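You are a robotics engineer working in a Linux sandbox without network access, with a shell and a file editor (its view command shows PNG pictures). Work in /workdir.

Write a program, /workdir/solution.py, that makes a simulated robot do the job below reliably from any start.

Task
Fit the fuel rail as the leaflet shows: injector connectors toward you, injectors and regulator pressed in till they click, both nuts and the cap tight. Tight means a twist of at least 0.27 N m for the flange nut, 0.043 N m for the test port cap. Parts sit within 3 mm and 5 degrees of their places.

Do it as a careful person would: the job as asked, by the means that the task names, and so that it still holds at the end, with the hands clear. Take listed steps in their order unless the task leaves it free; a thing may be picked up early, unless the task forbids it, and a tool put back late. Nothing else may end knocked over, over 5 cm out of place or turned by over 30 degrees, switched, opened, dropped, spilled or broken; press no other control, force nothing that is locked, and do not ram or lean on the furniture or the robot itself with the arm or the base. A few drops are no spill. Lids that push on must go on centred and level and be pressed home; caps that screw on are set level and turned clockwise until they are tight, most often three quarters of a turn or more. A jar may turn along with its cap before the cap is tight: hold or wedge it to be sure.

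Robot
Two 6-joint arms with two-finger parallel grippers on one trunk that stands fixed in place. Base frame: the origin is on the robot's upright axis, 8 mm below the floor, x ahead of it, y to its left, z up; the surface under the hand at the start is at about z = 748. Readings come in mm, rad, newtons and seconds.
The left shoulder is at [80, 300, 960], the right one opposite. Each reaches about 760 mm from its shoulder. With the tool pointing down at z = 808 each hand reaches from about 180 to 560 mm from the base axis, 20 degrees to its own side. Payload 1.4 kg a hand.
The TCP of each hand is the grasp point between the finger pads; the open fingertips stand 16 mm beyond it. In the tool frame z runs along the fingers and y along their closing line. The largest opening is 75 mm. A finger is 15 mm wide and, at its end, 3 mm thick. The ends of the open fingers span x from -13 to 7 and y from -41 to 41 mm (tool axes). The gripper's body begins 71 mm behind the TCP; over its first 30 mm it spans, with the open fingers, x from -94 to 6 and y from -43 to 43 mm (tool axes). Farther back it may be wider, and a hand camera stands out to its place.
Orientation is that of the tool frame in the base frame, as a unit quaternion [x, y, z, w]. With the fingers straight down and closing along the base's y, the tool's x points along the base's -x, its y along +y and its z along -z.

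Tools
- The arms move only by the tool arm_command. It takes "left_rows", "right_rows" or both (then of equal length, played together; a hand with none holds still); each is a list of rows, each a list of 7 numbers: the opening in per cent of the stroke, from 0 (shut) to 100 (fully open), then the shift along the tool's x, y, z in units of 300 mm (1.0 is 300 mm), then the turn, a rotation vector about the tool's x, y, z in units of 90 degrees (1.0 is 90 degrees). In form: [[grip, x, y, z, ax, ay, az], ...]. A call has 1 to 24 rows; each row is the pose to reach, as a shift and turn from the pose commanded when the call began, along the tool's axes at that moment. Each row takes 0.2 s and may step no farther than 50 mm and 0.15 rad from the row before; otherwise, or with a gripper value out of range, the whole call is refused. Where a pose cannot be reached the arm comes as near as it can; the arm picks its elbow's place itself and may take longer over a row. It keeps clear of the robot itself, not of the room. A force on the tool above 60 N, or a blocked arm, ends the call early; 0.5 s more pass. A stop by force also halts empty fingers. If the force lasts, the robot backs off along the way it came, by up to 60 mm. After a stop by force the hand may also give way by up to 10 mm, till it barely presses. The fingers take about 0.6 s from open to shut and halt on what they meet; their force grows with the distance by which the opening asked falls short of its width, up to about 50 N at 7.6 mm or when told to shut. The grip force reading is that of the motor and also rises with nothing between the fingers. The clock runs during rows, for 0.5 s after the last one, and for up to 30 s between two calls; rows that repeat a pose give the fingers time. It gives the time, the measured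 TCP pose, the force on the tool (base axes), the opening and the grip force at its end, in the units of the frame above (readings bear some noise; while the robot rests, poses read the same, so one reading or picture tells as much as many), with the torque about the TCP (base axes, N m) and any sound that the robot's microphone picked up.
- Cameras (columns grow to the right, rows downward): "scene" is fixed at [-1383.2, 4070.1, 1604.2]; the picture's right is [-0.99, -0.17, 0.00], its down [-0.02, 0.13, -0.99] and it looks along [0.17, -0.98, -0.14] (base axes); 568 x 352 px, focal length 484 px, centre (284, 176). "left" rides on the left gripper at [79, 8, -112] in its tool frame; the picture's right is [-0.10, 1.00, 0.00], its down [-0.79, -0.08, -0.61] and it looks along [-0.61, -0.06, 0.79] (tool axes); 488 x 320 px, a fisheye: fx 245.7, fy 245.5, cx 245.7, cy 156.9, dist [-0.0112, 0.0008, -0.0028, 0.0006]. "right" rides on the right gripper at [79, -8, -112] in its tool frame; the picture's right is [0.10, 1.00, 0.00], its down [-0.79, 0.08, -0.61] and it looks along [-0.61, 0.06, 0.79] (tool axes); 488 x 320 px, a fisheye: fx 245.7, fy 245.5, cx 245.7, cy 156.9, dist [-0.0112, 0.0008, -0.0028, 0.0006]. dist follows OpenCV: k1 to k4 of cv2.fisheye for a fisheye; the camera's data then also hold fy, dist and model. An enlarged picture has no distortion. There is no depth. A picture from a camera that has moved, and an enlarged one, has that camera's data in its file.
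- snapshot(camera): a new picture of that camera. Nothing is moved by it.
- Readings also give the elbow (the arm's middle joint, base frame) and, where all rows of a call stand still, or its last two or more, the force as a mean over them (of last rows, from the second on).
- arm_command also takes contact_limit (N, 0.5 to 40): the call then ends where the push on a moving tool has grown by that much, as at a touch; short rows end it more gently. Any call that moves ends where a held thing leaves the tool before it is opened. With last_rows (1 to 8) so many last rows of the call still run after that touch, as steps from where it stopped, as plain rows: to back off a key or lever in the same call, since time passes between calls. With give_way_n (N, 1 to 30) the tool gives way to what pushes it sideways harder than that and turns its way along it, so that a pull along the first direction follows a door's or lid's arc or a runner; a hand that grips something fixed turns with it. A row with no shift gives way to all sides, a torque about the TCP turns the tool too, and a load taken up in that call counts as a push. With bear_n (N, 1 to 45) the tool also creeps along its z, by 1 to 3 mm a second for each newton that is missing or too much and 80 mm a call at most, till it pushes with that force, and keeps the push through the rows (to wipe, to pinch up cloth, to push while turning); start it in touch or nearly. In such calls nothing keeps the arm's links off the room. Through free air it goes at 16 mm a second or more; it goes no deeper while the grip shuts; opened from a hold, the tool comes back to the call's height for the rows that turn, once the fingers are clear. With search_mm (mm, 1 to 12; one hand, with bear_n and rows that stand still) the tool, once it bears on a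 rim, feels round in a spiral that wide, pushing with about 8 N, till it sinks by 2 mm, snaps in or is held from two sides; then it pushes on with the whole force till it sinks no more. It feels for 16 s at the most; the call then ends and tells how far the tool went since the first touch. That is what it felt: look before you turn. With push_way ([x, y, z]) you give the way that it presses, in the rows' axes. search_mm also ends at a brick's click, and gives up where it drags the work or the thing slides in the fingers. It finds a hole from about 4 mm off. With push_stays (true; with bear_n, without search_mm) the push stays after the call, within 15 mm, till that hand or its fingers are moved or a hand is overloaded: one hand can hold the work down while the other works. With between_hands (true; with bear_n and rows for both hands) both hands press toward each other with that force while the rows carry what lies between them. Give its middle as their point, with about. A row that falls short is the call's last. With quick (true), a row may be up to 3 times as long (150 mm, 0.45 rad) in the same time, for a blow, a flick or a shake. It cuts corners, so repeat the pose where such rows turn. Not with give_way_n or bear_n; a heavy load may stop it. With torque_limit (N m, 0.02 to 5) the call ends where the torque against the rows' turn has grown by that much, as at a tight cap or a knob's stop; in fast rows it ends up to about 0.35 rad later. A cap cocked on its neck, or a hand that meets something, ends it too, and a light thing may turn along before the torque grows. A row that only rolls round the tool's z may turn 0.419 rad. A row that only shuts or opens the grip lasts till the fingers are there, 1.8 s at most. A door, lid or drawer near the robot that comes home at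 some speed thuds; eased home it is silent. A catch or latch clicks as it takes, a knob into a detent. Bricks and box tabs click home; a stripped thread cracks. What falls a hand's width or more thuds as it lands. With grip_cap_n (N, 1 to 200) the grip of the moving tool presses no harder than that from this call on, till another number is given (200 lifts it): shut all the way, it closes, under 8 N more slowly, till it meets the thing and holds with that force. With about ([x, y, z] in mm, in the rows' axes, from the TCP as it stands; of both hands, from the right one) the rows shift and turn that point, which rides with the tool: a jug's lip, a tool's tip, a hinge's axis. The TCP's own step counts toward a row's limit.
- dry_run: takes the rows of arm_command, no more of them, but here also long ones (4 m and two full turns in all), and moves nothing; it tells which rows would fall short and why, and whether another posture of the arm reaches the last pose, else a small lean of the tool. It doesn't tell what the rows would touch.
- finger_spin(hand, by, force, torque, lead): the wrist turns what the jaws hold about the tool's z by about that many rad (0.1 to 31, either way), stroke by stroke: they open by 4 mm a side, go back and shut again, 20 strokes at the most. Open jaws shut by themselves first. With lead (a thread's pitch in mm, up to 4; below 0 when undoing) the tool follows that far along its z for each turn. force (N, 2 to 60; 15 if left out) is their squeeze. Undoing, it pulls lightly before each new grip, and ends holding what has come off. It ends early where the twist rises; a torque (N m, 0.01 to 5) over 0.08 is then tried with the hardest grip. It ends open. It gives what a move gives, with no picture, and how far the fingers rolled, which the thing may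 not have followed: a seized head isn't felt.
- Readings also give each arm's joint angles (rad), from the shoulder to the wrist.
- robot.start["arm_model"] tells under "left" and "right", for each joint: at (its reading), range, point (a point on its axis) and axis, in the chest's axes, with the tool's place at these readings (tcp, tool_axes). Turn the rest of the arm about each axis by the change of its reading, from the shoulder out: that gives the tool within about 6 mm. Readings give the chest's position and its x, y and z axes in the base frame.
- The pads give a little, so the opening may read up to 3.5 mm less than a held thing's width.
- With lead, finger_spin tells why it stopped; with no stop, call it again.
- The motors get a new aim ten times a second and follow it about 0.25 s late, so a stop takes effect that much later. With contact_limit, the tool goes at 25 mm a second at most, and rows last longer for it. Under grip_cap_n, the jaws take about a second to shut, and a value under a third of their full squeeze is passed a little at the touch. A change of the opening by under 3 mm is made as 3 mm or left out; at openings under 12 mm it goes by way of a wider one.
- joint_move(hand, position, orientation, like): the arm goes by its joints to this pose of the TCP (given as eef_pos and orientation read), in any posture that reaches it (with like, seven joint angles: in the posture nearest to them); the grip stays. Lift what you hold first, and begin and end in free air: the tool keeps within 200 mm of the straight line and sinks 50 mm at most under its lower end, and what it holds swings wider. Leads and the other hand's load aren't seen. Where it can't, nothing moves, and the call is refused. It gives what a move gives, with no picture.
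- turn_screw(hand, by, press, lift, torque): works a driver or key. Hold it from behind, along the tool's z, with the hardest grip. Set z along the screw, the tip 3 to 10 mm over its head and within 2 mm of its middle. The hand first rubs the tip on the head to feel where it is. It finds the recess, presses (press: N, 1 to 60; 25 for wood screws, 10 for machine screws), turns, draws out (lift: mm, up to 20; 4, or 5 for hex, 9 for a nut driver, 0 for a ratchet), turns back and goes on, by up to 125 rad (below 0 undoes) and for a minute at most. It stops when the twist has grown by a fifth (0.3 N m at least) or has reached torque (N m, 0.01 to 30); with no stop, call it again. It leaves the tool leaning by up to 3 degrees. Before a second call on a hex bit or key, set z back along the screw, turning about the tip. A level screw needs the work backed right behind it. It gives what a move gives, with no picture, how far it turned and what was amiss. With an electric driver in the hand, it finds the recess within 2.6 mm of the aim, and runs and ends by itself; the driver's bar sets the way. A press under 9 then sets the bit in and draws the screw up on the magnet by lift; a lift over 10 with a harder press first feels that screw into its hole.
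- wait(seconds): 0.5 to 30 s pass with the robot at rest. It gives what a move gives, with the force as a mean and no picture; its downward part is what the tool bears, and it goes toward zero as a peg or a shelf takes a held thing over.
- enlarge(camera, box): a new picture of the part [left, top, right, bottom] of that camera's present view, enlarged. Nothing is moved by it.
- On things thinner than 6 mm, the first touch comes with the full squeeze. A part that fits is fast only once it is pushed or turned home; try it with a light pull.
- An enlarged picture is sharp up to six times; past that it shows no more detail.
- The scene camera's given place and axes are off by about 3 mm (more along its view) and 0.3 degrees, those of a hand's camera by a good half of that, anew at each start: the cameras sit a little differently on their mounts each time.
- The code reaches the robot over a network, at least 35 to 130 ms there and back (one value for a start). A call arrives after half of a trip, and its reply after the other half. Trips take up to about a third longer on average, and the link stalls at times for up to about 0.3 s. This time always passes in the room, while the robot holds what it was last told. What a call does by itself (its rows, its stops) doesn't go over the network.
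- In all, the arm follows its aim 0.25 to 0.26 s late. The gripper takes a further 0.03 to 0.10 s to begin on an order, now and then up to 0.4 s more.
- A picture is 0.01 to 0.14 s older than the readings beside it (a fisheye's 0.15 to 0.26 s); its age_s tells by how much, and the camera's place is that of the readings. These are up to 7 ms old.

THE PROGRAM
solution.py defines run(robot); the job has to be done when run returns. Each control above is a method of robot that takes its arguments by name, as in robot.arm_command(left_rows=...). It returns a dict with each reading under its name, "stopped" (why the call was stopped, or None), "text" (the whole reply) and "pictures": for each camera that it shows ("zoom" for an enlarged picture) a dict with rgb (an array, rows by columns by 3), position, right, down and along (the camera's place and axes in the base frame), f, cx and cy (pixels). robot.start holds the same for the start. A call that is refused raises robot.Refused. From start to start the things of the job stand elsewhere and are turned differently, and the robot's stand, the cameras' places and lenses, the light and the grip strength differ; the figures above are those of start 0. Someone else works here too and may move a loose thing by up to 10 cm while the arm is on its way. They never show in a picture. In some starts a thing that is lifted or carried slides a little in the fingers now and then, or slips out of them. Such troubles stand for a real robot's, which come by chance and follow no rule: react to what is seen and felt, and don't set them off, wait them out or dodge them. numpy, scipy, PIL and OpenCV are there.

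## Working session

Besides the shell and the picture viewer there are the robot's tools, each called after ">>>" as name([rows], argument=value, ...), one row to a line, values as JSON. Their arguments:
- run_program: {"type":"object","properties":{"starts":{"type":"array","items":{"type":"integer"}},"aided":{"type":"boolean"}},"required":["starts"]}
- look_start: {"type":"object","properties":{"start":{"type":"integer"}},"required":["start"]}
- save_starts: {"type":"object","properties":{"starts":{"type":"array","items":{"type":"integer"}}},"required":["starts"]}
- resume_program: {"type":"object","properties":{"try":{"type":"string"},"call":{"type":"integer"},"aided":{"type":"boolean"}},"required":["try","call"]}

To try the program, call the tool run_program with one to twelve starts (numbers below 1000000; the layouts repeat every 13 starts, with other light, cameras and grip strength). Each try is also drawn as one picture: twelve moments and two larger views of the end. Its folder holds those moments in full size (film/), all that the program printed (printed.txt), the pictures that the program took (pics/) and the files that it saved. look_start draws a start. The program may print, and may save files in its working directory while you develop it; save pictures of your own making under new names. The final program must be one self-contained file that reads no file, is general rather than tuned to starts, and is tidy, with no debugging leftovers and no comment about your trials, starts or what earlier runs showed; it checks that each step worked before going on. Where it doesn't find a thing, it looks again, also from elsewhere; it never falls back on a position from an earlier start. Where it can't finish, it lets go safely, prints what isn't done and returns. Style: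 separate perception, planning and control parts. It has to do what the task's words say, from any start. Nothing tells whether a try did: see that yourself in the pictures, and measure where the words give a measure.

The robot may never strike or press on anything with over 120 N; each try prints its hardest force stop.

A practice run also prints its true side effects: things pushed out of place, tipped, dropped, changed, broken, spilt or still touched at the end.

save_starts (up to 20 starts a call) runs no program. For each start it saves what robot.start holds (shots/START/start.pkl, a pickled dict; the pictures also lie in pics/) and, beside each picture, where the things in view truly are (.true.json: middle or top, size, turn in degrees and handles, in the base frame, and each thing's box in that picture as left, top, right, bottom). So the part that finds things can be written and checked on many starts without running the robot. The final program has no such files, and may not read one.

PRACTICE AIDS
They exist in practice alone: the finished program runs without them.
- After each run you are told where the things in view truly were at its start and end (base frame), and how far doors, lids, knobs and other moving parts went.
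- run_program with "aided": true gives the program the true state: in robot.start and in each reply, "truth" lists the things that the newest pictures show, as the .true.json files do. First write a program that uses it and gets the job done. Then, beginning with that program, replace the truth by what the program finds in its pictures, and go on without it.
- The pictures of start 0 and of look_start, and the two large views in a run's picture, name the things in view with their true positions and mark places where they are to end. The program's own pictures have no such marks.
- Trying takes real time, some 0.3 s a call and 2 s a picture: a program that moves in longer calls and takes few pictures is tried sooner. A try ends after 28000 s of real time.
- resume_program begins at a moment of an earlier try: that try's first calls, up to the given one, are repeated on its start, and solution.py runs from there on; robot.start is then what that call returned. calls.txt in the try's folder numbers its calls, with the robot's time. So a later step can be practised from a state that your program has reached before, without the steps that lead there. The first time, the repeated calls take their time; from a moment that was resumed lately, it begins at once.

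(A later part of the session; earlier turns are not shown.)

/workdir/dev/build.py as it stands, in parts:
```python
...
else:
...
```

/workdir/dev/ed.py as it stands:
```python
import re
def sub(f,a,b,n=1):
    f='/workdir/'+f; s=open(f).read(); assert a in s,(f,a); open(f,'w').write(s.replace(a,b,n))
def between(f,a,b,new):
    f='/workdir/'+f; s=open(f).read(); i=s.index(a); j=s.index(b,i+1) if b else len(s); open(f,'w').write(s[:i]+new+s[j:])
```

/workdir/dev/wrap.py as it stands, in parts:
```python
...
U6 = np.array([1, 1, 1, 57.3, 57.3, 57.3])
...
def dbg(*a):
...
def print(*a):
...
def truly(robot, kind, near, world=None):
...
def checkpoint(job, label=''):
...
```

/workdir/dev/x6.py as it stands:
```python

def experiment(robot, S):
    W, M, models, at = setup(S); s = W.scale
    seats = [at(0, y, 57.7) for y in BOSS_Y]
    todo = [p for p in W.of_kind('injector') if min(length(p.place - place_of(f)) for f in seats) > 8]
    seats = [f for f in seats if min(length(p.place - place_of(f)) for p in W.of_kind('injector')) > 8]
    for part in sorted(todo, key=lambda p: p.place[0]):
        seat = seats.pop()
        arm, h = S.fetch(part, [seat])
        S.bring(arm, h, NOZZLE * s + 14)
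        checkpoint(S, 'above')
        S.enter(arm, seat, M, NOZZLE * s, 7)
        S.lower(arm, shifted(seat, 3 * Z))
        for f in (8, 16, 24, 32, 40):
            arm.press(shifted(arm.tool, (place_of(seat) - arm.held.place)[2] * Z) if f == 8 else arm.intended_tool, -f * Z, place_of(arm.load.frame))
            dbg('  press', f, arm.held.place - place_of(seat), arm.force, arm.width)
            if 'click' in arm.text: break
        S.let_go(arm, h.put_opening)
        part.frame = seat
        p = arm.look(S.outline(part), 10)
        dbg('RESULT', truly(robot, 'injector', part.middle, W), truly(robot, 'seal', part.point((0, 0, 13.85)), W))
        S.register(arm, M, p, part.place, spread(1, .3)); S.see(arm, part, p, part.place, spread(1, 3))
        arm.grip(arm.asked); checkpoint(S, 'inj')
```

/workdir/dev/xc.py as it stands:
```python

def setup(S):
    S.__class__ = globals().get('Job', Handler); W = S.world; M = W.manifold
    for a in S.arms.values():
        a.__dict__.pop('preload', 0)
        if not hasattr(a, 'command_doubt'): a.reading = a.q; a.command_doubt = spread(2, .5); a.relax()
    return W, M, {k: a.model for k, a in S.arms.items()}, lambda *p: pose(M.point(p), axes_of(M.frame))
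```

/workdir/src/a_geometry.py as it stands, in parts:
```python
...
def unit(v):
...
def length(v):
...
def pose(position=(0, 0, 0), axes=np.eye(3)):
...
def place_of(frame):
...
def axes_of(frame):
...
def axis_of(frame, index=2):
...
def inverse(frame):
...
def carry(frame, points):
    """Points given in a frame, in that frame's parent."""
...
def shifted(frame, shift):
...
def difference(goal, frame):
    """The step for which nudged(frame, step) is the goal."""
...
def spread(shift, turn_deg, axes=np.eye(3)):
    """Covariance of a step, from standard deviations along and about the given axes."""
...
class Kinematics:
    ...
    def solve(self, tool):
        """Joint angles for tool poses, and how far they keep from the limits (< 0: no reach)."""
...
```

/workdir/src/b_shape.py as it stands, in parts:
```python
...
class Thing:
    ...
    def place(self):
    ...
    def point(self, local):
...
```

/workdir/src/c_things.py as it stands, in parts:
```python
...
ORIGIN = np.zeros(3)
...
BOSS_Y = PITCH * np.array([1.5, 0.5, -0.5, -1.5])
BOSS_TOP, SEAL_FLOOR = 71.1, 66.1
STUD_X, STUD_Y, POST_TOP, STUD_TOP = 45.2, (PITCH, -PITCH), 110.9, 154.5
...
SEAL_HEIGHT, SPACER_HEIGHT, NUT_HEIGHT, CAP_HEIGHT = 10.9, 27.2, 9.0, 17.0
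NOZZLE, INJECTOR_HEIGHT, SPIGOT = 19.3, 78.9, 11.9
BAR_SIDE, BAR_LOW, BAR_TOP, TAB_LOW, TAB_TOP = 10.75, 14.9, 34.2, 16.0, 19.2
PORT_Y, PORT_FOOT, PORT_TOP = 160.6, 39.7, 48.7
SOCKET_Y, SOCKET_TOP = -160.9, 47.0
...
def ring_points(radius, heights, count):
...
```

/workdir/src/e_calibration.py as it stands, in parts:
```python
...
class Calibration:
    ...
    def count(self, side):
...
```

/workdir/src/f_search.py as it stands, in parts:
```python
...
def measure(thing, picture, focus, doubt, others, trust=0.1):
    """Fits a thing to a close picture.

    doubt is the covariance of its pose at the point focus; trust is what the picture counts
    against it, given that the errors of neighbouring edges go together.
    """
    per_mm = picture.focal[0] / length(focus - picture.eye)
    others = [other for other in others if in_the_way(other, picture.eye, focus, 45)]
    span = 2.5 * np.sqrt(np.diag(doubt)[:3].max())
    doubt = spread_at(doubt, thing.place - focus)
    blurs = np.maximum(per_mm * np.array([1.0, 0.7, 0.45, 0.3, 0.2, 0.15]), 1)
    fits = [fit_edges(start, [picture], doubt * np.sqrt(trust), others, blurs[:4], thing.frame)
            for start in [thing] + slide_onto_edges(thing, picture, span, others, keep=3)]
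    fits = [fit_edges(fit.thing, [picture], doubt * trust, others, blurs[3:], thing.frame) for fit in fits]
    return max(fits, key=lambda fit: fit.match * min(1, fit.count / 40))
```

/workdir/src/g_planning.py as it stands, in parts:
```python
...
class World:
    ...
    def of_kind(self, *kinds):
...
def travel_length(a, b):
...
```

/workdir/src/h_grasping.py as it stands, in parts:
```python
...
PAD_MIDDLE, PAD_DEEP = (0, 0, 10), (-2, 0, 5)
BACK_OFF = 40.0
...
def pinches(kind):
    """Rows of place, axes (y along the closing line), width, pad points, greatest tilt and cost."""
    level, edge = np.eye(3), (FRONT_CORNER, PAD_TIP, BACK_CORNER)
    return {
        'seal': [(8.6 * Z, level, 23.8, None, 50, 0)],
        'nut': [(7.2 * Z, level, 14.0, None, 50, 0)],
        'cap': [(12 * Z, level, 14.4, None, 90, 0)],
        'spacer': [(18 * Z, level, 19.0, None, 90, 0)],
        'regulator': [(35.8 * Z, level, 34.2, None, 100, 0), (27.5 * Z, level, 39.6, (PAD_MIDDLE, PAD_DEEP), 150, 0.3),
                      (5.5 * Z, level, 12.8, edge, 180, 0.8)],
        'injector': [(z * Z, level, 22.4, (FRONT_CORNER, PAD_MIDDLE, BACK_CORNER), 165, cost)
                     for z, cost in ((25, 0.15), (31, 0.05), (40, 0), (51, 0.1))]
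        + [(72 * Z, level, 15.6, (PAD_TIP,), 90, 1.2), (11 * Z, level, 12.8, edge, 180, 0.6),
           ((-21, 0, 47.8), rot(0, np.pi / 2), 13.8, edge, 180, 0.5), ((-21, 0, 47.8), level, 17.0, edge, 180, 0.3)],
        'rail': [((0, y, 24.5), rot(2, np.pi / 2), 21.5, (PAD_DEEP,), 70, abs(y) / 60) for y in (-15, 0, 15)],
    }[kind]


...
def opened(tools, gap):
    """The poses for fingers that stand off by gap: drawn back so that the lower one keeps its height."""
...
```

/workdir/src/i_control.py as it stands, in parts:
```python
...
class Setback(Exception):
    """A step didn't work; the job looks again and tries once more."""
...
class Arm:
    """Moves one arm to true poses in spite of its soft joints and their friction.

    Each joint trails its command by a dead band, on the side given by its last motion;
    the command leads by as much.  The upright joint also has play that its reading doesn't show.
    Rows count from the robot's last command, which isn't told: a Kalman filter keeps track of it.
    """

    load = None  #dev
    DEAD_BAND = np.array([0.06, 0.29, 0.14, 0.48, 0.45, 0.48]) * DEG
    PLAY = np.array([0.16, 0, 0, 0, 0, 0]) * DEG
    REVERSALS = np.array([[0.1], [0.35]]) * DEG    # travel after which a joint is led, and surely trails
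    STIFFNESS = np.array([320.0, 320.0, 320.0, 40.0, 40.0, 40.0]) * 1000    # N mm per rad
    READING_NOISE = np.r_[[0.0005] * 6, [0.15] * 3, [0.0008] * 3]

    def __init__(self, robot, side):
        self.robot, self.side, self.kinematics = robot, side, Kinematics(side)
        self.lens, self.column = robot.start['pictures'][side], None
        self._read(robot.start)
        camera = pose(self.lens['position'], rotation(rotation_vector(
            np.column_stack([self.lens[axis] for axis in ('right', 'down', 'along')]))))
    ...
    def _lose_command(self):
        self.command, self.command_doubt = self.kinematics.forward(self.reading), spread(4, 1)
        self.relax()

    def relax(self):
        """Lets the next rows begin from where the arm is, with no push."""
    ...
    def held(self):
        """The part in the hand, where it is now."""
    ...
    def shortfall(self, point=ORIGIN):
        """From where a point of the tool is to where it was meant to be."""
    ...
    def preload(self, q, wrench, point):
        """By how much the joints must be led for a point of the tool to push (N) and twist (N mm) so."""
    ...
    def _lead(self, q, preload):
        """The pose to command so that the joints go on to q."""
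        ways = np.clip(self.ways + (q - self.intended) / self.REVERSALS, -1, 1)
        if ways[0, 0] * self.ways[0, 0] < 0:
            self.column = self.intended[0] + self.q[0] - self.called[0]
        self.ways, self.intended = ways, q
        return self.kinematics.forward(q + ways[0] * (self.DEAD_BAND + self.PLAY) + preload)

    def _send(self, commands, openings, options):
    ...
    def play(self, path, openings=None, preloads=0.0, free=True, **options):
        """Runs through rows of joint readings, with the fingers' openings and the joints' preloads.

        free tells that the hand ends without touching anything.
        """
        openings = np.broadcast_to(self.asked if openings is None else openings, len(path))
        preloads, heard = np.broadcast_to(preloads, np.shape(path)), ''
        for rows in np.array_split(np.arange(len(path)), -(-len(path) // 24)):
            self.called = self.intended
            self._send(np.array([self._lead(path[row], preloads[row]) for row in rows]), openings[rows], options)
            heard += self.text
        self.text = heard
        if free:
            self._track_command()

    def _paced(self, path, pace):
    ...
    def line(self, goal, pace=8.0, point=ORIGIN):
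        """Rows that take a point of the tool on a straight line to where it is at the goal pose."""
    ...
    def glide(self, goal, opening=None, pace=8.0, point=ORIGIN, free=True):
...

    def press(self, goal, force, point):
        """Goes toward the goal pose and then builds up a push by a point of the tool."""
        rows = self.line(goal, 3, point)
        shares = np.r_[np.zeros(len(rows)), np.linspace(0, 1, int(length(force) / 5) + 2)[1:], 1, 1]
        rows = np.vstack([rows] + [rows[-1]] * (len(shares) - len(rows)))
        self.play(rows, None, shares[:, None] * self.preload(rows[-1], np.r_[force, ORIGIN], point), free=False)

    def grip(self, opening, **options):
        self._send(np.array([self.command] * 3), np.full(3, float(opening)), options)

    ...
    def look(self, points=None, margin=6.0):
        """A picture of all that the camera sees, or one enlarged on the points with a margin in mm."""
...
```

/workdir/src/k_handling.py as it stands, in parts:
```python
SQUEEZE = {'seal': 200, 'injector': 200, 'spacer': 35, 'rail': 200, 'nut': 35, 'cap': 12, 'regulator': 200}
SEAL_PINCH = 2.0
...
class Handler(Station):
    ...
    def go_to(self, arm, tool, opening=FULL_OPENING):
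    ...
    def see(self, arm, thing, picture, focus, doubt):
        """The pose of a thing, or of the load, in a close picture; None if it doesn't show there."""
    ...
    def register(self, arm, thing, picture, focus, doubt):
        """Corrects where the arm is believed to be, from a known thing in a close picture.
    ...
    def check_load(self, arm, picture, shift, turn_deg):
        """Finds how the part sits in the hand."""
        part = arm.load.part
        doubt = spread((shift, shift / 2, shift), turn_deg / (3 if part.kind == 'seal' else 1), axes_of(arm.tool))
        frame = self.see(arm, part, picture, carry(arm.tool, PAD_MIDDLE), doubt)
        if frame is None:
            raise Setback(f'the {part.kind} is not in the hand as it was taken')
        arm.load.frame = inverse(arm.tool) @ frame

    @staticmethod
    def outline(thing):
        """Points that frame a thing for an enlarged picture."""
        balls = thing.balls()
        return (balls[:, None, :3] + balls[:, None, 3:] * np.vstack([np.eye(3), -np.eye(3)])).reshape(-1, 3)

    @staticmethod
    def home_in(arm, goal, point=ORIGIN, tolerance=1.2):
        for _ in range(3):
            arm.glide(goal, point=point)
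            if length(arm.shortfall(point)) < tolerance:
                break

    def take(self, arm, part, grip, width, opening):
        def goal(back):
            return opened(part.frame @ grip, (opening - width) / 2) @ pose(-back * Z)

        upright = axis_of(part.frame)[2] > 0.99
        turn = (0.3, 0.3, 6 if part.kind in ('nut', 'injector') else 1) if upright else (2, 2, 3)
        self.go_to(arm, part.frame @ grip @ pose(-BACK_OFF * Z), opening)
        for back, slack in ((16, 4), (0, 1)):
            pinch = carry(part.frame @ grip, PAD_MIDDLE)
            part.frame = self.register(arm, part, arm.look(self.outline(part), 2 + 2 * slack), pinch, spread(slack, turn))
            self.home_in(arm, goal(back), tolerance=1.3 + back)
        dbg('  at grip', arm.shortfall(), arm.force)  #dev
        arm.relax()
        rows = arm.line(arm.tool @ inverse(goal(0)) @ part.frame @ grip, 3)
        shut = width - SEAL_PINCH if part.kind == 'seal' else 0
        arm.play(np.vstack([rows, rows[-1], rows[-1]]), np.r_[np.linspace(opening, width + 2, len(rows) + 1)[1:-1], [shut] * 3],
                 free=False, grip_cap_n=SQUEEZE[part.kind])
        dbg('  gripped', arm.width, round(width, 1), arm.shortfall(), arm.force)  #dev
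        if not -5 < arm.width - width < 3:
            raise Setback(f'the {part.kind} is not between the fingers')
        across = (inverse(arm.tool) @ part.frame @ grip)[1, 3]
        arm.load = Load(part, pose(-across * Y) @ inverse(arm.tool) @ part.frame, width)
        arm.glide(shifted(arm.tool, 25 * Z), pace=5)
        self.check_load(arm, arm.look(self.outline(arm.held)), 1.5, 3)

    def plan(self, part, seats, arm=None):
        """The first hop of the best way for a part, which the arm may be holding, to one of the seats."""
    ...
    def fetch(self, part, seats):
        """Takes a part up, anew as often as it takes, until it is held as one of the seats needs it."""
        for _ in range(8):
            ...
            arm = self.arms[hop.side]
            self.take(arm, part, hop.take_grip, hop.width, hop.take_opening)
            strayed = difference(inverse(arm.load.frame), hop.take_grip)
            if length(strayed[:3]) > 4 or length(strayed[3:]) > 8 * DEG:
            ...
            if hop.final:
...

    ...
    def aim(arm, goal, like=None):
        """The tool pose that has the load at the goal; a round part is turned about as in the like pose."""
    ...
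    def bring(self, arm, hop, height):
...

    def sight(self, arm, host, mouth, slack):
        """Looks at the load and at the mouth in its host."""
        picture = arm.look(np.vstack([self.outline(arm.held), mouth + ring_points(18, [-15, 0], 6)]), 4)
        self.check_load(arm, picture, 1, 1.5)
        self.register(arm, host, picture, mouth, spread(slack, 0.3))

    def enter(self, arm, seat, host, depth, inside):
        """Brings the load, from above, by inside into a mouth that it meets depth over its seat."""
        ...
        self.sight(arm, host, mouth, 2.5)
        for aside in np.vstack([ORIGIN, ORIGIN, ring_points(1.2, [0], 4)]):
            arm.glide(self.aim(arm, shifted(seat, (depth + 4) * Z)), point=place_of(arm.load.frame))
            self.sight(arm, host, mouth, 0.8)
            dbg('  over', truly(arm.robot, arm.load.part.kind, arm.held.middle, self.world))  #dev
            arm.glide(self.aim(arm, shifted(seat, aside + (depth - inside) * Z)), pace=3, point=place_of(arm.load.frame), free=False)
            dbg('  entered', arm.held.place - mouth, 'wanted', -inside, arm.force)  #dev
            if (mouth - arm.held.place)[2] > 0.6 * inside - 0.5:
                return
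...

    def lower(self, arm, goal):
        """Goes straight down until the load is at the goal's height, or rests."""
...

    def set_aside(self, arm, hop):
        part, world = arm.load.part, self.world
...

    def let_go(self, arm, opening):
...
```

```bash
cd /workdir && cat > /tmp/e.py <<'EOF'
exec(open('/workdir/dev/ed.py').read())
f='src/i_control.py'
sub(f,"[320.0, 320.0, 320.0, 40.0, 40.0, 40.0]","[320.0, 320.0, 320.0, 40.0, 12.5, 12.5]")
sub(f,"    load = None  #dev\n","    load, pushing = None, np.zeros(6)  #dev\n")
sub(f,"spread(4, 1)\n","spread(4, 1)\n        self.pushing = np.zeros(6)\n")
sub(f,"self.ways, self.intended = ways, q\n","self.ways, self.intended, self.pushing = ways, q, preload\n")
between(f,"        openings = np.broadcast_to(self.asked if","        self.text = heard","""        openings = np.broadcast_to(self.asked if openings is None else openings, len(path))
        preloads, heard = np.broadcast_to(preloads, np.shape(path)), ''
        ramp = np.linspace(self.pushing, preloads[0], int(travel_length(self.pushing, preloads[0]) / 12) + 1)[1:]
        path, preloads = np.vstack([self.intended] * len(ramp) + [path]), np.vstack([ramp, preloads])
        openings = np.r_[[self.asked] * len(ramp), openings]
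        for rows in np.array_split(np.arange(len(path)), -(-len(path) // 24)):
            self.called = self.intended
            self._send(np.array([self._lead(path[row], preloads[row]) for row in rows]), openings[rows], options)
            heard += self.text
""")
between(f,"    def press(","    def grip(",'''    def push(self, force, point):
        """Builds up a push by a point of the tool, toward where the tool is meant to be."""
        self.play([self.intended] * 2, None, self.preload(self.intended, np.r_[force, ORIGIN], point), free=False)

''')
f='src/k_handling.py'
sub(f,"    def set_aside(",'''    @staticmethod
    def press(arm, goal, point, forces, snaps=1):
        """Pushes the load down by a point of the tool, harder and harder, until it has snapped in so often."""
        arm.relax()
        arm.play(arm.line(shifted(arm.tool, (place_of(goal) - arm.held.place)[2] * Z), 3), free=False)
        heard = arm.text.count('snap')
        for force in forces:
            if heard < snaps:
                arm.push(-force * Z, point)
                heard += arm.text.count('snap')
                dbg('  press', force, arm.held.place - place_of(goal), difference(arm.tool, arm.intended_tool) * U6, arm.force, arm.width)  #dev
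        arm.push(ORIGIN, point)
        dbg('  eased', arm.held.place - place_of(goal), difference(arm.tool, arm.intended_tool) * U6, arm.force)  #dev
        return heard

    def set_aside(''')
open('/workdir/src/l_job.py','w').write('''RAIL_SEAT = POST_TOP + SPACER_HEIGHT - TAB_LOW
SEATS = {
    'seal': [(0, y, SEAL_FLOOR) for y in BOSS_Y],
    'injector': [(0, y, SEAL_FLOOR + SEAL_HEIGHT - NOZZLE) for y in BOSS_Y],
    'spacer': [(STUD_X, y, POST_TOP) for y in STUD_Y],
    'rail': [(0, 0, RAIL_SEAT)],
    'nut': [(STUD_X, y, RAIL_SEAT + TAB_TOP) for y in STUD_Y],
    'cap': [(0, PORT_Y, RAIL_SEAT + PORT_FOOT)],
    'regulator': [(0, SOCKET_Y, RAIL_SEAT + SOCKET_TOP - SPIGOT)],
}
PUSHES = (14, 20, 27, 35, 44)


class Job(Handler):
    """The steps of the leaflet."""

    def seat(self, kind, index):
        manifold = self.world.manifold
        return pose(manifold.point(SEATS[kind][index]), axes_of(manifold.frame))

    def fit_seal(self, part, seat):
        arm, hop = self.fetch(part, [shifted(seat, 2 * Z)])
        self.bring(arm, hop, 18)
        self.enter(arm, seat, self.world.manifold, (BOSS_TOP - SEAL_FLOOR) * part.scale, 5)
        return arm, hop

    def fit_injector(self, part, seat):
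        arm, hop = self.fetch(part, [seat])
        self.bring(arm, hop, NOZZLE * part.scale + 14)
        self.enter(arm, seat, self.world.manifold, NOZZLE * part.scale, 7)
        self.press(arm, seat, place_of(arm.load.frame), PUSHES)
        return arm, hop

    def fit_spacer(self, part, seat):
        arm, hop = self.fetch(part, [seat])
        depth = (STUD_TOP - POST_TOP) * part.scale
        self.bring(arm, hop, depth + 12)
        self.enter(arm, seat, self.world.manifold, depth, 7)
        self.lower(arm, shifted(seat, 2 * Z))
        return arm, hop

    def fit_rail(self, part, seat):
        arm, hop = self.fetch(part, [seat])
        depth = (STUD_TOP - RAIL_SEAT - TAB_LOW) * part.scale
        self.bring(arm, hop, depth + 12)
        checkpoint(self, 'above')  #dev
        self.enter(arm, seat, self.world.manifold, depth, 6)
        self.press(arm, seat, place_of(arm.load.frame), PUSHES, 4)
        return arm, hop

    def fit(self, part, seat):
        arm, hop = getattr(self, 'fit_' + part.kind)(part, seat)
        self.let_go(arm, hop.put_opening)
        part.frame = seat
        picture = arm.look(self.outline(part), 10)
        dbg('RESULT', truly(arm.robot, part.kind, part.middle), truly(arm.robot, 'seal', part.point((0, 0, 13.85))) if part.kind == 'injector' else '')  #dev
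        self.register(arm, self.world.manifold, picture, part.place, spread(1, 0.3))
        self.see(arm, part, picture, part.place, spread(1, 4))
        arm.grip(arm.asked); checkpoint(self, part.kind)  #dev
''')
open('/workdir/dev/x6.py','w').write('''
def experiment(robot, S):
    W, M, models, at = setup(S); s = W.scale
    far = lambda f: -min(length((place_of(f) - m.kinematics.base)[:2]) for m in models.values())
    for kind in KINDS:
        seats = [S.seat(kind, i) for i in range(len(SEATS[kind]))]
        todo = [p for p in W.of_kind(kind) if min(length(p.place - place_of(f)) for f in seats) > 8]
        seats = [f for f in seats if min(length(p.place - place_of(f)) for p in W.of_kind(kind)) > 8]
        for part, seat in zip(sorted(todo, key=lambda p: p.place[0]), sorted(seats, key=far)): S.fit(part, seat)
KINDS = ['seal', 'injector', 'spacer']
''')
EOF
python3 /tmp/e.py; python3 dev/build.py exp=dev/xc.py,dev/x6.py state=030:223
```

```text
2622 lines
```

>>> resume_program(try="030_start22", call=223, aided=true)

```text
start 22: the program ran to its end; ended at 594 s after 40 calls; force stops 0; side effects: fr injector0 is still touched; picture: runs/033_start22/film.png
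truly, at the start (base frame, mm): injector seal middle [334.0, 389.0, 765.0], turned -104.0 degrees; injector seal middle [389.0, 375.0, 765.0], turned -104.0 degrees; injector seal middle [444.0, 362.0, 765.0], turned -104.0 degrees; injector seal middle [498.0, 348.0, 765.0], turned -104.0 degrees; fuel rail middle [358.0, 47.0, 757.0], turned -83.0 degrees; rail spacer middle [445.0, -245.0, 766.0], turned -84.0 degrees; rail spacer middle [501.0, -240.0, 766.0], turned -84.0 degrees; green injector middle [291.0, 458.0, 744.0], turned -171.0 degrees; green injector middle [606.0, 213.0, 744.0], turned -24.0 degrees; green injector middle [481.0, 238.0, 745.0], turned 83.0 degrees; green injector middle [353.0, 498.0, 744.0], turned 121.0 degrees; flange nut middle [451.0, -305.0, 758.0], turned -84.0 degrees; flange nut middle [507.0, -300.0, 758.0], turned -84.0 degrees; pressure regulator middle [569.0, -160.0, 752.0], turned -55.0 degrees; test port cap middle [568.0, -293.0, 761.0], turned -84.0 degrees; nut driver middle [464.0, -421.0, 804.0], turned -109.0 degrees
truly, at the end (base frame, mm): injector seal middle [479.0, -7.0, 804.0], turned 133.0 degrees; injector seal middle [486.0, -87.0, 803.0], turned -114.0 degrees; injector seal middle [471.0, 73.0, 803.0], turned 141.0 degrees; injector seal middle [461.0, 151.0, 804.0], turned -43.0 degrees; fuel rail middle [358.0, 47.0, 757.0], turned -83.0 degrees; rail spacer middle [445.0, -245.0, 766.0], turned -84.0 degrees; green injector middle [474.0, 3.0, 830.0], turned -86.0 degrees; green injector middle [606.0, 213.0, 744.0], turned -24.0 degrees; green injector middle [481.0, 238.0, 745.0], turned 83.0 degrees; green injector middle [353.0, 498.0, 744.0], turned 121.0 degrees; pressure regulator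 middle [569.0, -160.0, 752.0], turned -55.0 degrees; leaflet middle [788.0, 22.0, 870.0], turned -81.0 degrees; rail parts block middle [533.0, -267.0, 748.0], turned -84.0 degrees; injector block middle [408.0, 336.0, 748.0], turned -104.0 degrees; nut driver middle [464.0, -421.0, 804.0], turned -109.0 degrees; nut driver stand middle [464.0, -421.0, 751.0], turned -109.0 degrees
CRASH <run_path>.Setback: the right arm was stopped: stopped in row 3 (right hand): the arm was blocked; the commanded pose is now the measured one
```

```bash
cd /workdir && cut -c1-250 runs/033*/dbg.txt | grep -v " see "
```

```text
[223]  plan injector 4.45 Lw22@0,28(3/3>5/5)ly337,366 Rw16@0,72(50/5>39/0)
[229]   at grip [0.42 0.   0.19] [-2.1 -1.6  1.8]
[230]   gripped 18.4 19.6 [ 0.03  0.09 -0.19] [-0.38 -0.1   3.24]
[236]   lowered [-0.55 -0.53  0.88] [-1.4 -0.1  8.7]
[238]  plan injector 2.96 Rw16@0,72(50/5>39/0)
[246]   at grip [-0.3  -0.05 -1.08] [ 1.6  3.4 -1. ]
[247]   gripped 11.7 13.7 [ 0.59  0.54 -0.09] [-3.3  -8.18  1.51]
[254]   over injector true-believed [ 0.34  1.37 -2.89] yaw -83 tilt 3
[255]   entered [-1.76  7.71  1.84] wanted -7 [-3.3 -1.5  5.3]
[257]   over injector true-believed [ 0.19 -0.18 -3.45] yaw -83 tilt 6
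[258]   entered [ 0.87 -0.63 -6.89] wanted -7 [5.5 0.7 0.6]
[260]   press 14 [-0.75  5.43  3.32] [-1.61  3.31  2.9   2.15 -0.05  0.39] [-1.35 -1.54 16.19] 11.7
[261]   press 20 [-0.1   5.47  0.96] [-1.14  3.37  0.55  2.14 -0.2   0.39] [-3.57 -1.71 23.24] 11.7
[262]   press 27 [ 4.1   8.58 -5.42] [ 1.89  6.94 -5.75  1.78 -1.16  0.75] [-3.27  3.58 22.99] 11.7
[263] TEXT stopped in row 3 (right hand): the arm was blocked; the commanded pose is now the measured one ['stops so far: 1', 'stopped in row 3 (right hand): the arm was blocked; the commanded pose is now the measured one']
[263] orted(seats, key=far)): S.fit(part, seat)
  File "solution.py", line 2498, in fit
    arm, hop = getattr(self, 'fit_' + part.kind)(part, seat)
  File "solution.py", line 2477, in fit_injector
    self.press(arm, seat, place_of(arm.load.frame), PUSHES)
  File "solution.py", line 2417, in press
    arm.push(-force * Z, point)
  File "solution.py", line 2028, in push
    self.play([self.intended] * 2, None, self.preload(self.intended, np.r_[force, ORIGIN], point), free=False)
  File "solution.py", line 1987, in play
    self._send(np.array([self._lead(path[row], preloads[row]) for row in rows]), openings[rows], options)
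  File "solution.py", line 1964, in _send
    raise Setback(f'the {self.side} arm was stopped: {reply["stopped"] or "out of reach"}')
<run_path>.Setback: the right arm was stopped: stopped in row 3 (right hand): the arm was blocked; the commanded pose is now the measured one
[263] wall 65 cpu 8 calls wall 58
```

```bash
cd /workdir && cut -c1-200 runs/033*/dbg.txt | sed -n '/^.249/,/^.258/p'; python3 dev/ms.py 033 4 0.7 248 263; python3 - <<'EOF'
import cv2,glob
f=sorted(glob.glob('/workdir/runs/033*/film/*')); print(f[-3:])
a=cv2.imread('/workdir/pics/a.png'); print(a.shape)
EOF
```

```text
[249]    see held injector m 0.81 n 221 [ 0.32  0.13 -0.06] [-0.09 -0.3   1.25]
[252]    see held injector m 0.63 n 219 [ 0.03 -0.32 -0.22] [0.55 0.01 0.08]
[252]    see  manifold m 0.75 n 167 [ 0.18  4.26 -0.11] [-0.    0.12  0.07]
[254]    see held injector m 0.79 n 213 [-0.01  0.19 -0.31] [ 3.37  0.37 -0.38]
[254]    see  manifold m 0.63 n 193 [-0.03 -0.16  0.09] [-0.04  0.02  0.05]
[254]   over injector true-believed [ 0.34  1.37 -2.89] yaw -83 tilt 3
[255]   entered [-1.76  7.71  1.84] wanted -7 [-3.3 -1.5  5.3]
[257]    see held injector m 0.72 n 218 [0.03 0.3  0.18] [-4.12 -0.42  1.77]
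[257]    see  manifold m 0.68 n 168 [-0.1   0.18  0.12] [0.02 0.01 0.06]
[257]   over injector true-believed [ 0.19 -0.18 -3.45] yaw -83 tilt 6
[258]   entered [ 0.87 -0.63 -6.89] wanted -7 [5.5 0.7 0.6]
['/workdir/runs/033_start22/film/09_566s.png', '/workdir/runs/033_start22/film/10_594s.png', '/workdir/runs/033_start22/film/11_594s.png']
(342, 1368, 3)
```

View /workdir/pics/a.png

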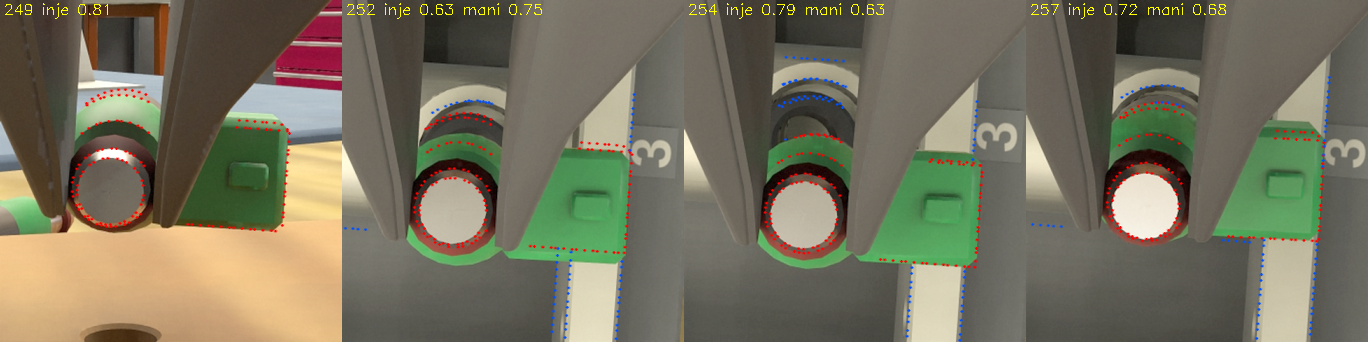

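```bash
cd /workdir && RAW=1 G=0.6 python3 dev/ms.py 030 4 0.7 165,186,205,222
```

```text
(no output)
```

View /workdir/pics/a.png

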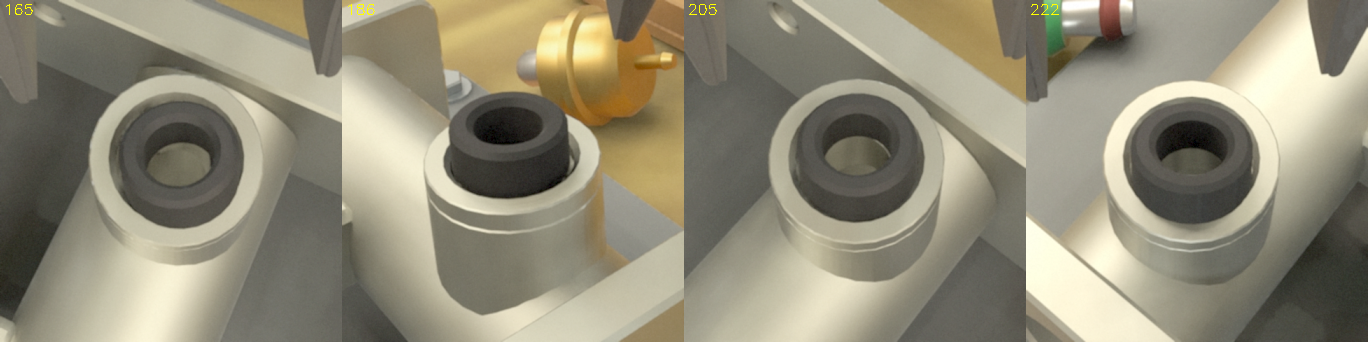

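```bash
cd /workdir && cat > /tmp/e.py <<'EOF'
exec(open('/workdir/dev/ed.py').read())
sub('src/h_grasping.py',"(8.6 * Z, level, 23.8","(9.0 * Z, level, 23.8")
sub('src/f_search.py',"    return max(fits, key=lambda fit: fit.match * min(1, fit.count / 40))","""    strays = [difference(fit.thing.frame, thing.frame) for fit in fits]
    merits = [fit.match * min(1, fit.count / 40) - 0.008 * stray @ np.linalg.solve(doubt, stray)
              for fit, stray in zip(fits, strays)]
    return fits[int(np.argmax(merits))]""")
f='src/k_handling.py'
between(f,"        doubt = spread((shift, shift / 2","        frame = self.see(arm, part, picture, carry","""        doubt = spread((shift, shift / 2, shift), (turn_deg / 3, turn_deg, turn_deg / 3), axes_of(arm.tool))
        doubt += spread(0, (0, 0, 2 * (part.kind in ('injector', 'nut'))), axes_of(arm.held.frame))
        if part.kind == 'seal':
            doubt = spread((shift, shift, 0.1), 0.5, axes_of(picture.camera))
""")
between(f,"    def sight(","        for aside in","""    def enter(self, arm, seat, host, depth, inside, bias=ORIGIN):
        \"\"\"Brings the load, from above, by inside into a mouth that it meets depth over its seat.\"\"\"
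        mouth = place_of(seat) + depth * Z
        self.register(arm, host, arm.look(mouth[None], 85), mouth, spread(2.5, 0.3))
""")
sub(f,"            self.sight(arm, host, mouth, 0.8)\n","""            picture = arm.look(np.vstack([self.outline(arm.held), mouth + ring_points(18, [-15, 0], 6)]), 4)
            self.check_load(arm, picture, 1, 3)
            self.register(arm, host, picture, mouth, spread(0.6, 0.2))
""")
sub(f,"shifted(seat, aside + (depth","shifted(seat, bias + aside + (depth")
between(f,"    def take(","        across =",'''    def grasp(self, arm, part, grip, width, opening):
        def goal(back):
            return opened(part.frame @ grip, (opening - width) / 2) @ pose(-back * Z)

        upright = axis_of(part.frame)[2] > 0.99 and part.kind != 'injector'
        turn = (0.3, 0.3, 6 if part.kind == 'nut' else 1) if upright else (2, 2, 3)
        self.go_to(arm, part.frame @ grip @ pose(-BACK_OFF * Z), opening)
        for back, slack in ((16, 4), (0, 1)):
            pinch = carry(part.frame @ grip, PAD_MIDDLE)
            part.frame = self.register(arm, part, arm.look(self.outline(part), 2 + 2 * slack), pinch, spread(slack, turn))
            self.home_in(arm, goal(back), tolerance=1.3 + back)
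        dbg('  at grip', arm.shortfall(), arm.force)  #dev
        arm.relax()
        rows = arm.line(arm.tool @ inverse(goal(0)) @ part.frame @ grip, 3)
        shut = width - SEAL_PINCH if part.kind == 'seal' else 0
        arm.play(np.vstack([rows, rows[-1], rows[-1]]), np.r_[np.linspace(opening, width + 2, len(rows) + 1)[1:-1], [shut] * 3],
                 free=False, grip_cap_n=SQUEEZE[part.kind])
        dbg('  gripped', arm.width, round(width, 1), arm.shortfall(), arm.force)  #dev
        if not -5 < arm.width - width < 3:
            raise Setback(f'the {part.kind} is not between the fingers')
''')
sub(f,"""        arm.glide(shifted(arm.tool, 25 * Z), pace=5)
        self.check_load(arm, arm.look(self.outline(arm.held)), 1.5, 3)
""","")
sub(f,"            self.take(arm, part, hop.take_grip, hop.width, hop.take_opening)\n","""            self.grasp(arm, part, hop.take_grip, hop.width, hop.take_opening)
            arm.glide(shifted(arm.tool, 25 * Z), pace=5)
            self.check_load(arm, arm.look(self.outline(arm.held)), 1.5, 3)
""")
f='src/l_job.py'
sub(f,"        self.enter(arm, seat, self.world.manifold, (BOSS_TOP - SEAL_FLOOR) * part.scale, 5)\n","""        slide = unit(np.cross(axis_of(arm.tool, 1), Z))
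        self.enter(arm, seat, self.world.manifold, (BOSS_TOP - SEAL_FLOOR) * part.scale, 4, -1.3 * slide)
        arm.glide(self.aim(arm, shifted(seat, 2.2 * slide - 0.7 * Z)), pace=2, free=False)
        dbg('  slid', (arm.held.place - place_of(seat)) @ slide, arm.held.place - place_of(seat), arm.force)  #dev
""")
sub('src/k_handling.py',"            if (mouth - arm.held.place)[2] > 0.6 * inside - 0.5:","            if (mouth - arm.held.place)[2] > inside - 3.5:")
sub('dev/x6.py',"['seal', 'injector', 'spacer']","['seal']")
EOF
python3 /tmp/e.py; python3 dev/build.py exp=dev/xc.py,dev/x6.py state=025_start22:148,025_start24:126,025_start19:132
```

```text
2631 lines
```

>>> resume_program(try="025_start22", call=148, aided=true)

```text
start 22: the program ran to its end; ended at 511 s after 79 calls; force stops 0; side effects: none; picture: runs/034_start22/film.png
truly, at the start (base frame, mm): injector seal middle [334.0, 389.0, 765.0], turned -104.0 degrees; injector seal middle [389.0, 375.0, 765.0], turned -104.0 degrees; injector seal middle [444.0, 362.0, 765.0], turned -104.0 degrees; injector seal middle [498.0, 348.0, 765.0], turned -104.0 degrees; fuel rail middle [358.0, 47.0, 757.0], turned -83.0 degrees; rail spacer middle [445.0, -245.0, 766.0], turned -84.0 degrees; rail spacer middle [501.0, -240.0, 766.0], turned -84.0 degrees; green injector middle [291.0, 458.0, 744.0], turned -171.0 degrees; green injector middle [606.0, 213.0, 744.0], turned -24.0 degrees; green injector middle [481.0, 238.0, 745.0], turned 83.0 degrees; green injector middle [353.0, 498.0, 744.0], turned 121.0 degrees; flange nut middle [451.0, -305.0, 758.0], turned -84.0 degrees; flange nut middle [507.0, -300.0, 758.0], turned -84.0 degrees; pressure regulator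 middle [569.0, -160.0, 752.0], turned -55.0 degrees; test port cap middle [568.0, -293.0, 761.0], turned -84.0 degrees; nut driver middle [464.0, -421.0, 804.0], turned -109.0 degrees
truly, at the end (base frame, mm): injector seal middle [479.0, -7.0, 804.0], turned 126.0 degrees; injector seal middle [484.0, -86.0, 804.0], turned -141.0 degrees; injector seal middle [470.0, 72.0, 803.0], turned 171.0 degrees; injector seal middle [462.0, 152.0, 803.0], turned -54.0 degrees; fuel rail middle [358.0, 47.0, 757.0], turned -83.0 degrees; rail spacer middle [445.0, -245.0, 766.0], turned -84.0 degrees; rail spacer middle [501.0, -240.0, 766.0], turned -84.0 degrees; green injector middle [291.0, 458.0, 744.0], turned -171.0 degrees; green injector middle [606.0, 213.0, 744.0], turned -24.0 degrees; green injector middle [481.0, 238.0, 745.0], turned 83.0 degrees; green injector middle [353.0, 498.0, 744.0], turned 121.0 degrees; flange nut middle [451.0, -305.0, 758.0], turned -84.0 degrees; flange nut middle [507.0, -300.0, 758.0], turned -84.0 degrees; pressure regulator middle [569.0, -160.0, 752.0], turned -55.0 degrees; test port cap middle [568.0, -293.0, 761.0], turned -84.0 degrees; injector block middle [408.0, 336.0, 748.0], turned -104.0 degrees
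```

>>> resume_program(try="025_start24", call=126, aided=true)

```text
start 24: the program ran to its end; ended at 449 s after 76 calls; force stops 0; side effects: none; picture: runs/035_start24/film.png
truly, at the start (base frame, mm): injector seal middle [364.0, 364.0, 773.0], turned -89.0 degrees; injector seal middle [422.0, 365.0, 773.0], turned -89.0 degrees; injector seal middle [480.0, 366.0, 773.0], turned -89.0 degrees; injector seal middle [539.0, 368.0, 773.0], turned -89.0 degrees; fuel rail middle [409.0, 11.0, 764.0], turned -73.0 degrees; rail spacer middle [444.0, -248.0, 774.0], turned -92.0 degrees; rail spacer middle [502.0, -251.0, 774.0], turned -92.0 degrees; green injector middle [474.0, 253.0, 752.0], turned 60.0 degrees; green injector middle [636.0, 369.0, 752.0], turned -137.0 degrees; green injector middle [688.0, 225.0, 752.0], turned -144.0 degrees; flange nut middle [441.0, -310.0, 765.0], turned -92.0 degrees; flange nut middle [499.0, -313.0, 765.0], turned -92.0 degrees; pressure regulator middle [596.0, -147.0, 768.0], turned 142.0 degrees; test port cap middle [562.0, -315.0, 769.0], turned -92.0 degrees; rail parts block middle [530.0, -283.0, 756.0], turned -92.0 degrees; nut driver middle [622.0, -448.0, 813.0], turned -58.0 degrees
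truly, at the end (base frame, mm): injector seal middle [531.0, -26.0, 813.0], turned -128.0 degrees; injector seal middle [527.0, 55.0, 812.0], turned -115.0 degrees; injector seal middle [537.0, -109.0, 813.0], turned -117.0 degrees; injector seal middle [523.0, 138.0, 813.0], turned -144.0 degrees; fuel rail middle [409.0, 11.0, 764.0], turned -73.0 degrees; rail spacer middle [444.0, -248.0, 774.0], turned -92.0 degrees; rail spacer middle [502.0, -251.0, 774.0], turned -92.0 degrees; green injector middle [636.0, 369.0, 752.0], turned -137.0 degrees; green injector middle [580.0, 185.0, 760.0], turned -83.0 degrees; green injector middle [688.0, 225.0, 752.0], turned -144.0 degrees; flange nut middle [441.0, -310.0, 765.0], turned -92.0 degrees; flange nut middle [499.0, -313.0, 765.0], turned -92.0 degrees; pressure regulator middle [596.0, -147.0, 768.0], turned 142.0 degrees; test port cap middle [562.0, -315.0, 769.0], turned -92.0 degrees; injector block middle [452.0, 332.0, 755.0], turned -89.0 degrees; leaflet middle [808.0, -74.0, 870.0], turned -81.0 degrees
```

```bash
cd /workdir && for r in 034 035; do cut -c1-200 runs/$r*/dbg.txt | grep "plan\|gripped\|entered\|slid\|RESULT\|TEXT\|Setback\|Error\|CHECK"; done
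```

```text
[148]  plan seal 1.59 L(10/0>9/0)
[154]   gripped 19.4 20.9 [-0.39 -0.19 -0.43] [-3.35 -0.21  1.22]
[162]   entered [-0.25  0.78 -2.76] wanted -4 [-8.3  6.1  2.2]
[163]   slid 1.6897044692575431 [-1.48 -0.84  1.57] [0.2 1.1 2.9]
[166] RESULT seal true-believed [ 1.98 -3.06  1.61] yaw 126 tilt 2 
[167] CHECKPOINT 167 seal cpu 3
[167]  plan seal 1.68 L(29/0>29/0)
[174]   gripped 17.7 20.9 [-1.68 -0.37 -0.78] [-0.31  0.07  1.29]
[182]   entered [-1.25  0.78 -1.31] wanted -4 [ 5.9 -4.3  4.2]
[183]   slid -1.4219089834922822 [-1.29  0.82  2.08] [-8.2  7.6  3.3]
[186] RESULT seal true-believed [-1.   -2.66  1.61] yaw -141 tilt 15 
[187] CHECKPOINT 187 seal cpu 5
[187]  plan seal 1.33 L(0/0>0/0)
[194]   gripped 19.0 20.9 [ 0.21  0.03 -0.34] [-0.23  0.07 -0.09]
[202]   entered [-0.42  0.18 -4.2 ] wanted -4 [ 4.3 -2.7  6.3]
[203]   slid 1.5127618276722592 [-1.56 -1.28  0.38] [-6.7  4.7  1.7]
[206] RESULT seal true-believed [ 0.96 -3.45  0.61] yaw 171 tilt 8 
[207] CHECKPOINT 207 seal cpu 8
[207]  plan seal 1.33 L(0/0>0/0)
[215]   gripped 19.2 20.9 [-0.65 -0.13 -0.47] [ 0.04  0.24 -0.11]
[222]   entered [-0.29 -1.13 -3.35] wanted -4 [ 6.  -0.1  6. ]
[223]   slid 0.8556475558902615 [0.55 0.71 0.95] [-6.6  1.   1.7]
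[226] RESULT seal true-believed [ 0.94 -2.85  0.61] yaw -54 tilt 5 
[227] CHECKPOINT 227 seal cpu 10
[126]  plan seal 1.65 L(29/0>29/0)
[133]   gripped 19.4 21.5 [-1.51 -0.25 -1.11] [-1.18 -0.69 -0.16]
[141]   entered [-1.01  1.04 -0.77] wanted -4 [ 5.  -3.   4.8]
[142]   slid -1.6518400324049742 [-1.66  0.87  2.06] [-3.9  3.8  7.3]
[145] RESULT seal true-believed [-1.21  1.2   2.31] yaw -128 tilt 16 
[146] CHECKPOINT 146 seal cpu 3
[146]  plan seal 1.57 L(19/0>19/0)
[152]   gripped 19.4 21.5 [-1.26 -0.13 -0.95] [ 0.63  0.29 -0.11]
[159]   entered [-0.56  1.36 -2.37] wanted -4 [0.1 0.  2.9]
[160]   slid -0.08555529475053067 [0.34 0.52 1.  ] [-7.8  5.2  2.2]
[163] RESULT seal true-believed [0.54 0.27 1.31] yaw -115 tilt 7 
[164] CHECKPOINT 164 seal cpu 5
[164]  plan seal 1.71 L(39/0>40/0)
[170]   gripped 19.6 21.5 [-1.14 -0.05 -0.97] [-1.06 -0.34  0.33]
[178]   entered [ 0.6   0.26 -1.42] wanted -4 [-6.1  6.3 -1.6]
[179]   slid 0.24225466003146082 [0.43 0.13 1.17] [-3.7  3.1  4.2]
[182] RESULT seal true-believed [-0.97  0.13  2.31] yaw -117 tilt 3 
[183] CHECKPOINT 183 seal cpu 7
[183]  plan seal 1.30 L(0/0>0/0)
[190]   gripped 19.9 21.5 [0.79 0.27 0.91] [1.02 0.03 0.24]
[197]   entered [ 0.55  1.51 -2.8 ] wanted -4 [-8.3  2.6  2.6]
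[198]   slid -0.624075334646391 [0.05 0.67 1.53] [-0.6  1.1  7.1]
[201] RESULT seal true-believed [2.3  1.33 2.31] yaw -144 tilt 10 
[202] CHECKPOINT 202 seal cpu 9
```

```bash
cd /workdir && cat > dev/x7.py <<'EOF'

def experiment(robot, S):
    W, M, models, at = setup(S); s = W.scale
    for part in W.of_kind('seal'):
        h = S.plan(part.at(shifted(part.frame, 2 * Z)) if 0 else part, [shifted(part.frame, 2 * Z)]) if 0 else None
        keep = part.frame; part.frame = shifted(keep, 3 * Z); h = S.plan(part, [part.frame]); part.frame = keep
        arm = S.arms[h.side]; tool = part.frame @ h.put_grip
        corner = max([np.array([x, 0, 16.]) for x in (-4, 6)], key=lambda p: -carry(tool, p)[2]) if axis_of(tool)[2] > -.995 else np.array([1, 0, 16.])
        tool = shifted(tool, part.point(SEAL_HEIGHT * Z) - carry(tool, corner))
        S.go_to(arm, tool @ pose(-30 * Z), 15 * s)
        def state(tag):
            p = arm.look(S.outline(part), 12)
            S.register(arm, M, p, part.place, spread(1.5, .3)); S.see(arm, part, p, part.place, spread(1, 6)); dbg(tag, truly(robot, 'seal', part.middle))
        state('BEFORE')
        for f in (8, 18):
            arm.glide(shifted(tool, 6 * Z)); arm.glide(tool, pace=3, free=False)
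            arm.push(-f * Z, corner); dbg('push', f, arm.shortfall(corner), arm.force); arm.push(ORIGIN, corner)
            arm.glide(tool @ pose(-30 * Z)); state('AFTER')
EOF
python3 dev/build.py exp=dev/xc.py,dev/x7.py state=035:202
```

```text
2635 lines
```

>>> resume_program(try="035_start24", call=202, aided=true)

```text
start 24: the program ran to its end; ended at 565 s after 61 calls; force stops 0; side effects: none; picture: runs/036_start24/film.png
truly, at the start (base frame, mm): injector seal middle [364.0, 364.0, 773.0], turned -89.0 degrees; injector seal middle [422.0, 365.0, 773.0], turned -89.0 degrees; injector seal middle [480.0, 366.0, 773.0], turned -89.0 degrees; injector seal middle [539.0, 368.0, 773.0], turned -89.0 degrees; fuel rail middle [409.0, 11.0, 764.0], turned -73.0 degrees; rail spacer middle [444.0, -248.0, 774.0], turned -92.0 degrees; rail spacer middle [502.0, -251.0, 774.0], turned -92.0 degrees; green injector middle [474.0, 253.0, 752.0], turned 60.0 degrees; green injector middle [636.0, 369.0, 752.0], turned -137.0 degrees; green injector middle [688.0, 225.0, 752.0], turned -144.0 degrees; flange nut middle [441.0, -310.0, 765.0], turned -92.0 degrees; flange nut middle [499.0, -313.0, 765.0], turned -92.0 degrees; pressure regulator middle [596.0, -147.0, 768.0], turned 142.0 degrees; test port cap middle [562.0, -315.0, 769.0], turned -92.0 degrees; rail parts block middle [530.0, -283.0, 756.0], turned -92.0 degrees; nut driver middle [622.0, -448.0, 813.0], turned -58.0 degrees
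truly, at the end (base frame, mm): injector seal middle [533.0, -28.0, 811.0], turned -126.0 degrees; injector seal middle [527.0, 55.0, 811.0], turned -115.0 degrees; injector seal middle [538.0, -110.0, 811.0], turned -117.0 degrees; injector seal middle [522.0, 137.0, 811.0], turned -144.0 degrees; fuel rail middle [409.0, 11.0, 764.0], turned -73.0 degrees; rail spacer middle [444.0, -248.0, 774.0], turned -92.0 degrees; rail spacer middle [502.0, -251.0, 774.0], turned -92.0 degrees; green injector middle [474.0, 253.0, 752.0], turned 60.0 degrees; green injector middle [636.0, 369.0, 752.0], turned -137.0 degrees; green injector middle [580.0, 185.0, 760.0], turned -83.0 degrees; green injector middle [688.0, 225.0, 752.0], turned -144.0 degrees; flange nut middle [441.0, -310.0, 765.0], turned -92.0 degrees; flange nut middle [499.0, -313.0, 765.0], turned -92.0 degrees; pressure regulator middle [596.0, -147.0, 768.0], turned 142.0 degrees; test port cap middle [562.0, -315.0, 769.0], turned -92.0 degrees; injector block middle [452.0, 332.0, 755.0], turned -89.0 degrees
```

```bash
cd /workdir && cut -c1-200 runs/036*/dbg.txt | grep -v "manifold"
```

```text
[202]  plan seal 1.47 R(19/0>19/0)
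[206]    see  seal m 0.44 n 407 [0.39 0.23 0.44] [-0.51  5.47 -0.01]
[206] BEFORE seal true-believed [-1.21  1.2   2.31] yaw -128 tilt 16
[209] push 8 [-0.3  -0.14  2.61] [ 1.   0.4 10. ]
[212]    see  seal m 0.84 n 387 [ 0.63  0.45 -0.48] [-0.14  0.44  0.  ]
[212] AFTER seal true-believed [ 0.79 -0.8   0.31] yaw -127 tilt 0
[215] push 18 [-0.02  0.68  7.3 ] [ 0.38  0.13 16.38]
[218]    see  seal m 0.82 n 392 [ 0.86  0.67 -0.5 ] [-0.07  0.73  0.  ]
[218] AFTER seal true-believed [ 0.79 -0.8   0.31] yaw -126 tilt 0
[218]  plan seal 1.47 L(19/0>19/0)
[221]    see  seal m 0.79 n 401 [0.56 0.23 0.49] [ 6.04  4.45 -0.  ]
[221] BEFORE seal true-believed [0.54 0.27 1.31] yaw -115 tilt 7
[224] push 8 [ 2.21 -0.67  2.85] [-1.1 -0.1 11.2]
[227]    see  seal m 0.77 n 387 [ 0.64 -0.19 -0.19] [-0.17  0.52 -0.  ]
[227] AFTER seal true-believed [0.54 0.27 0.31] yaw -115 tilt 0
[230] push 18 [ 0.53 -0.56  6.99] [-2.38  1.43 14.98]
[233]    see  seal m 0.77 n 388 [ 0.71 -0.08 -0.17] [-0.18  0.7  -0.  ]
[233] AFTER seal true-believed [0.54 0.27 0.31] yaw -115 tilt 0
[233]  plan seal 1.00 R(0/0>0/0)
[236]    see  seal m 0.76 n 431 [-0.81 -0.25  0.48] [1.34 1.72 0.  ]
[236] BEFORE seal true-believed [-0.97  0.13  2.31] yaw -117 tilt 3
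[239] push 8 [0.19 0.93 1.95] [ 0.9 -1.2  8.7]
[242]    see  seal m 0.75 n 416 [-0.18 -0.09 -0.6 ] [-0.46  0.36  0.  ]
[242] AFTER seal true-believed [ 0.03 -0.87  0.31] yaw -117 tilt 0
[245] push 18 [1.59 3.87 5.94] [ 0.87  0.04 13.37]
[248]    see  seal m 0.74 n 431 [-0.12 -0.12 -0.21] [-0.33  0.4  -0.  ]
[248] AFTER seal true-believed [ 0.03 -0.87  0.31] yaw -117 tilt 0
[248]  plan seal 1.00 L(0/0>0/0)
[251]    see  seal m 0.79 n 414 [1.32 2.49 0.85] [ 9.15 -3.55  0.  ]
[251] BEFORE seal true-believed [2.3  1.33 2.31] yaw -144 tilt 10
[254] push 8 [ 1.08 -0.01  1.34] [-6.1  1.2 10.4]
[257]    see  seal m 0.80 n 429 [0.8  1.89 0.9 ] [ 4.39 -1.95  0.  ]
[257] AFTER seal true-believed [1.3  1.33 1.31] yaw -144 tilt 5
[260] push 18 [ 1.17 -1.17  4.38] [-2.99 -0.14 17.17]
[263]    see  seal m 0.82 n 430 [ 0.28  0.63 -0.52] [ 0.26  0.61 -0.  ]
[263] AFTER seal true-believed [1.3  0.33 0.31] yaw -144 tilt 0
[263] wall 87 cpu 7 calls wall 80
```

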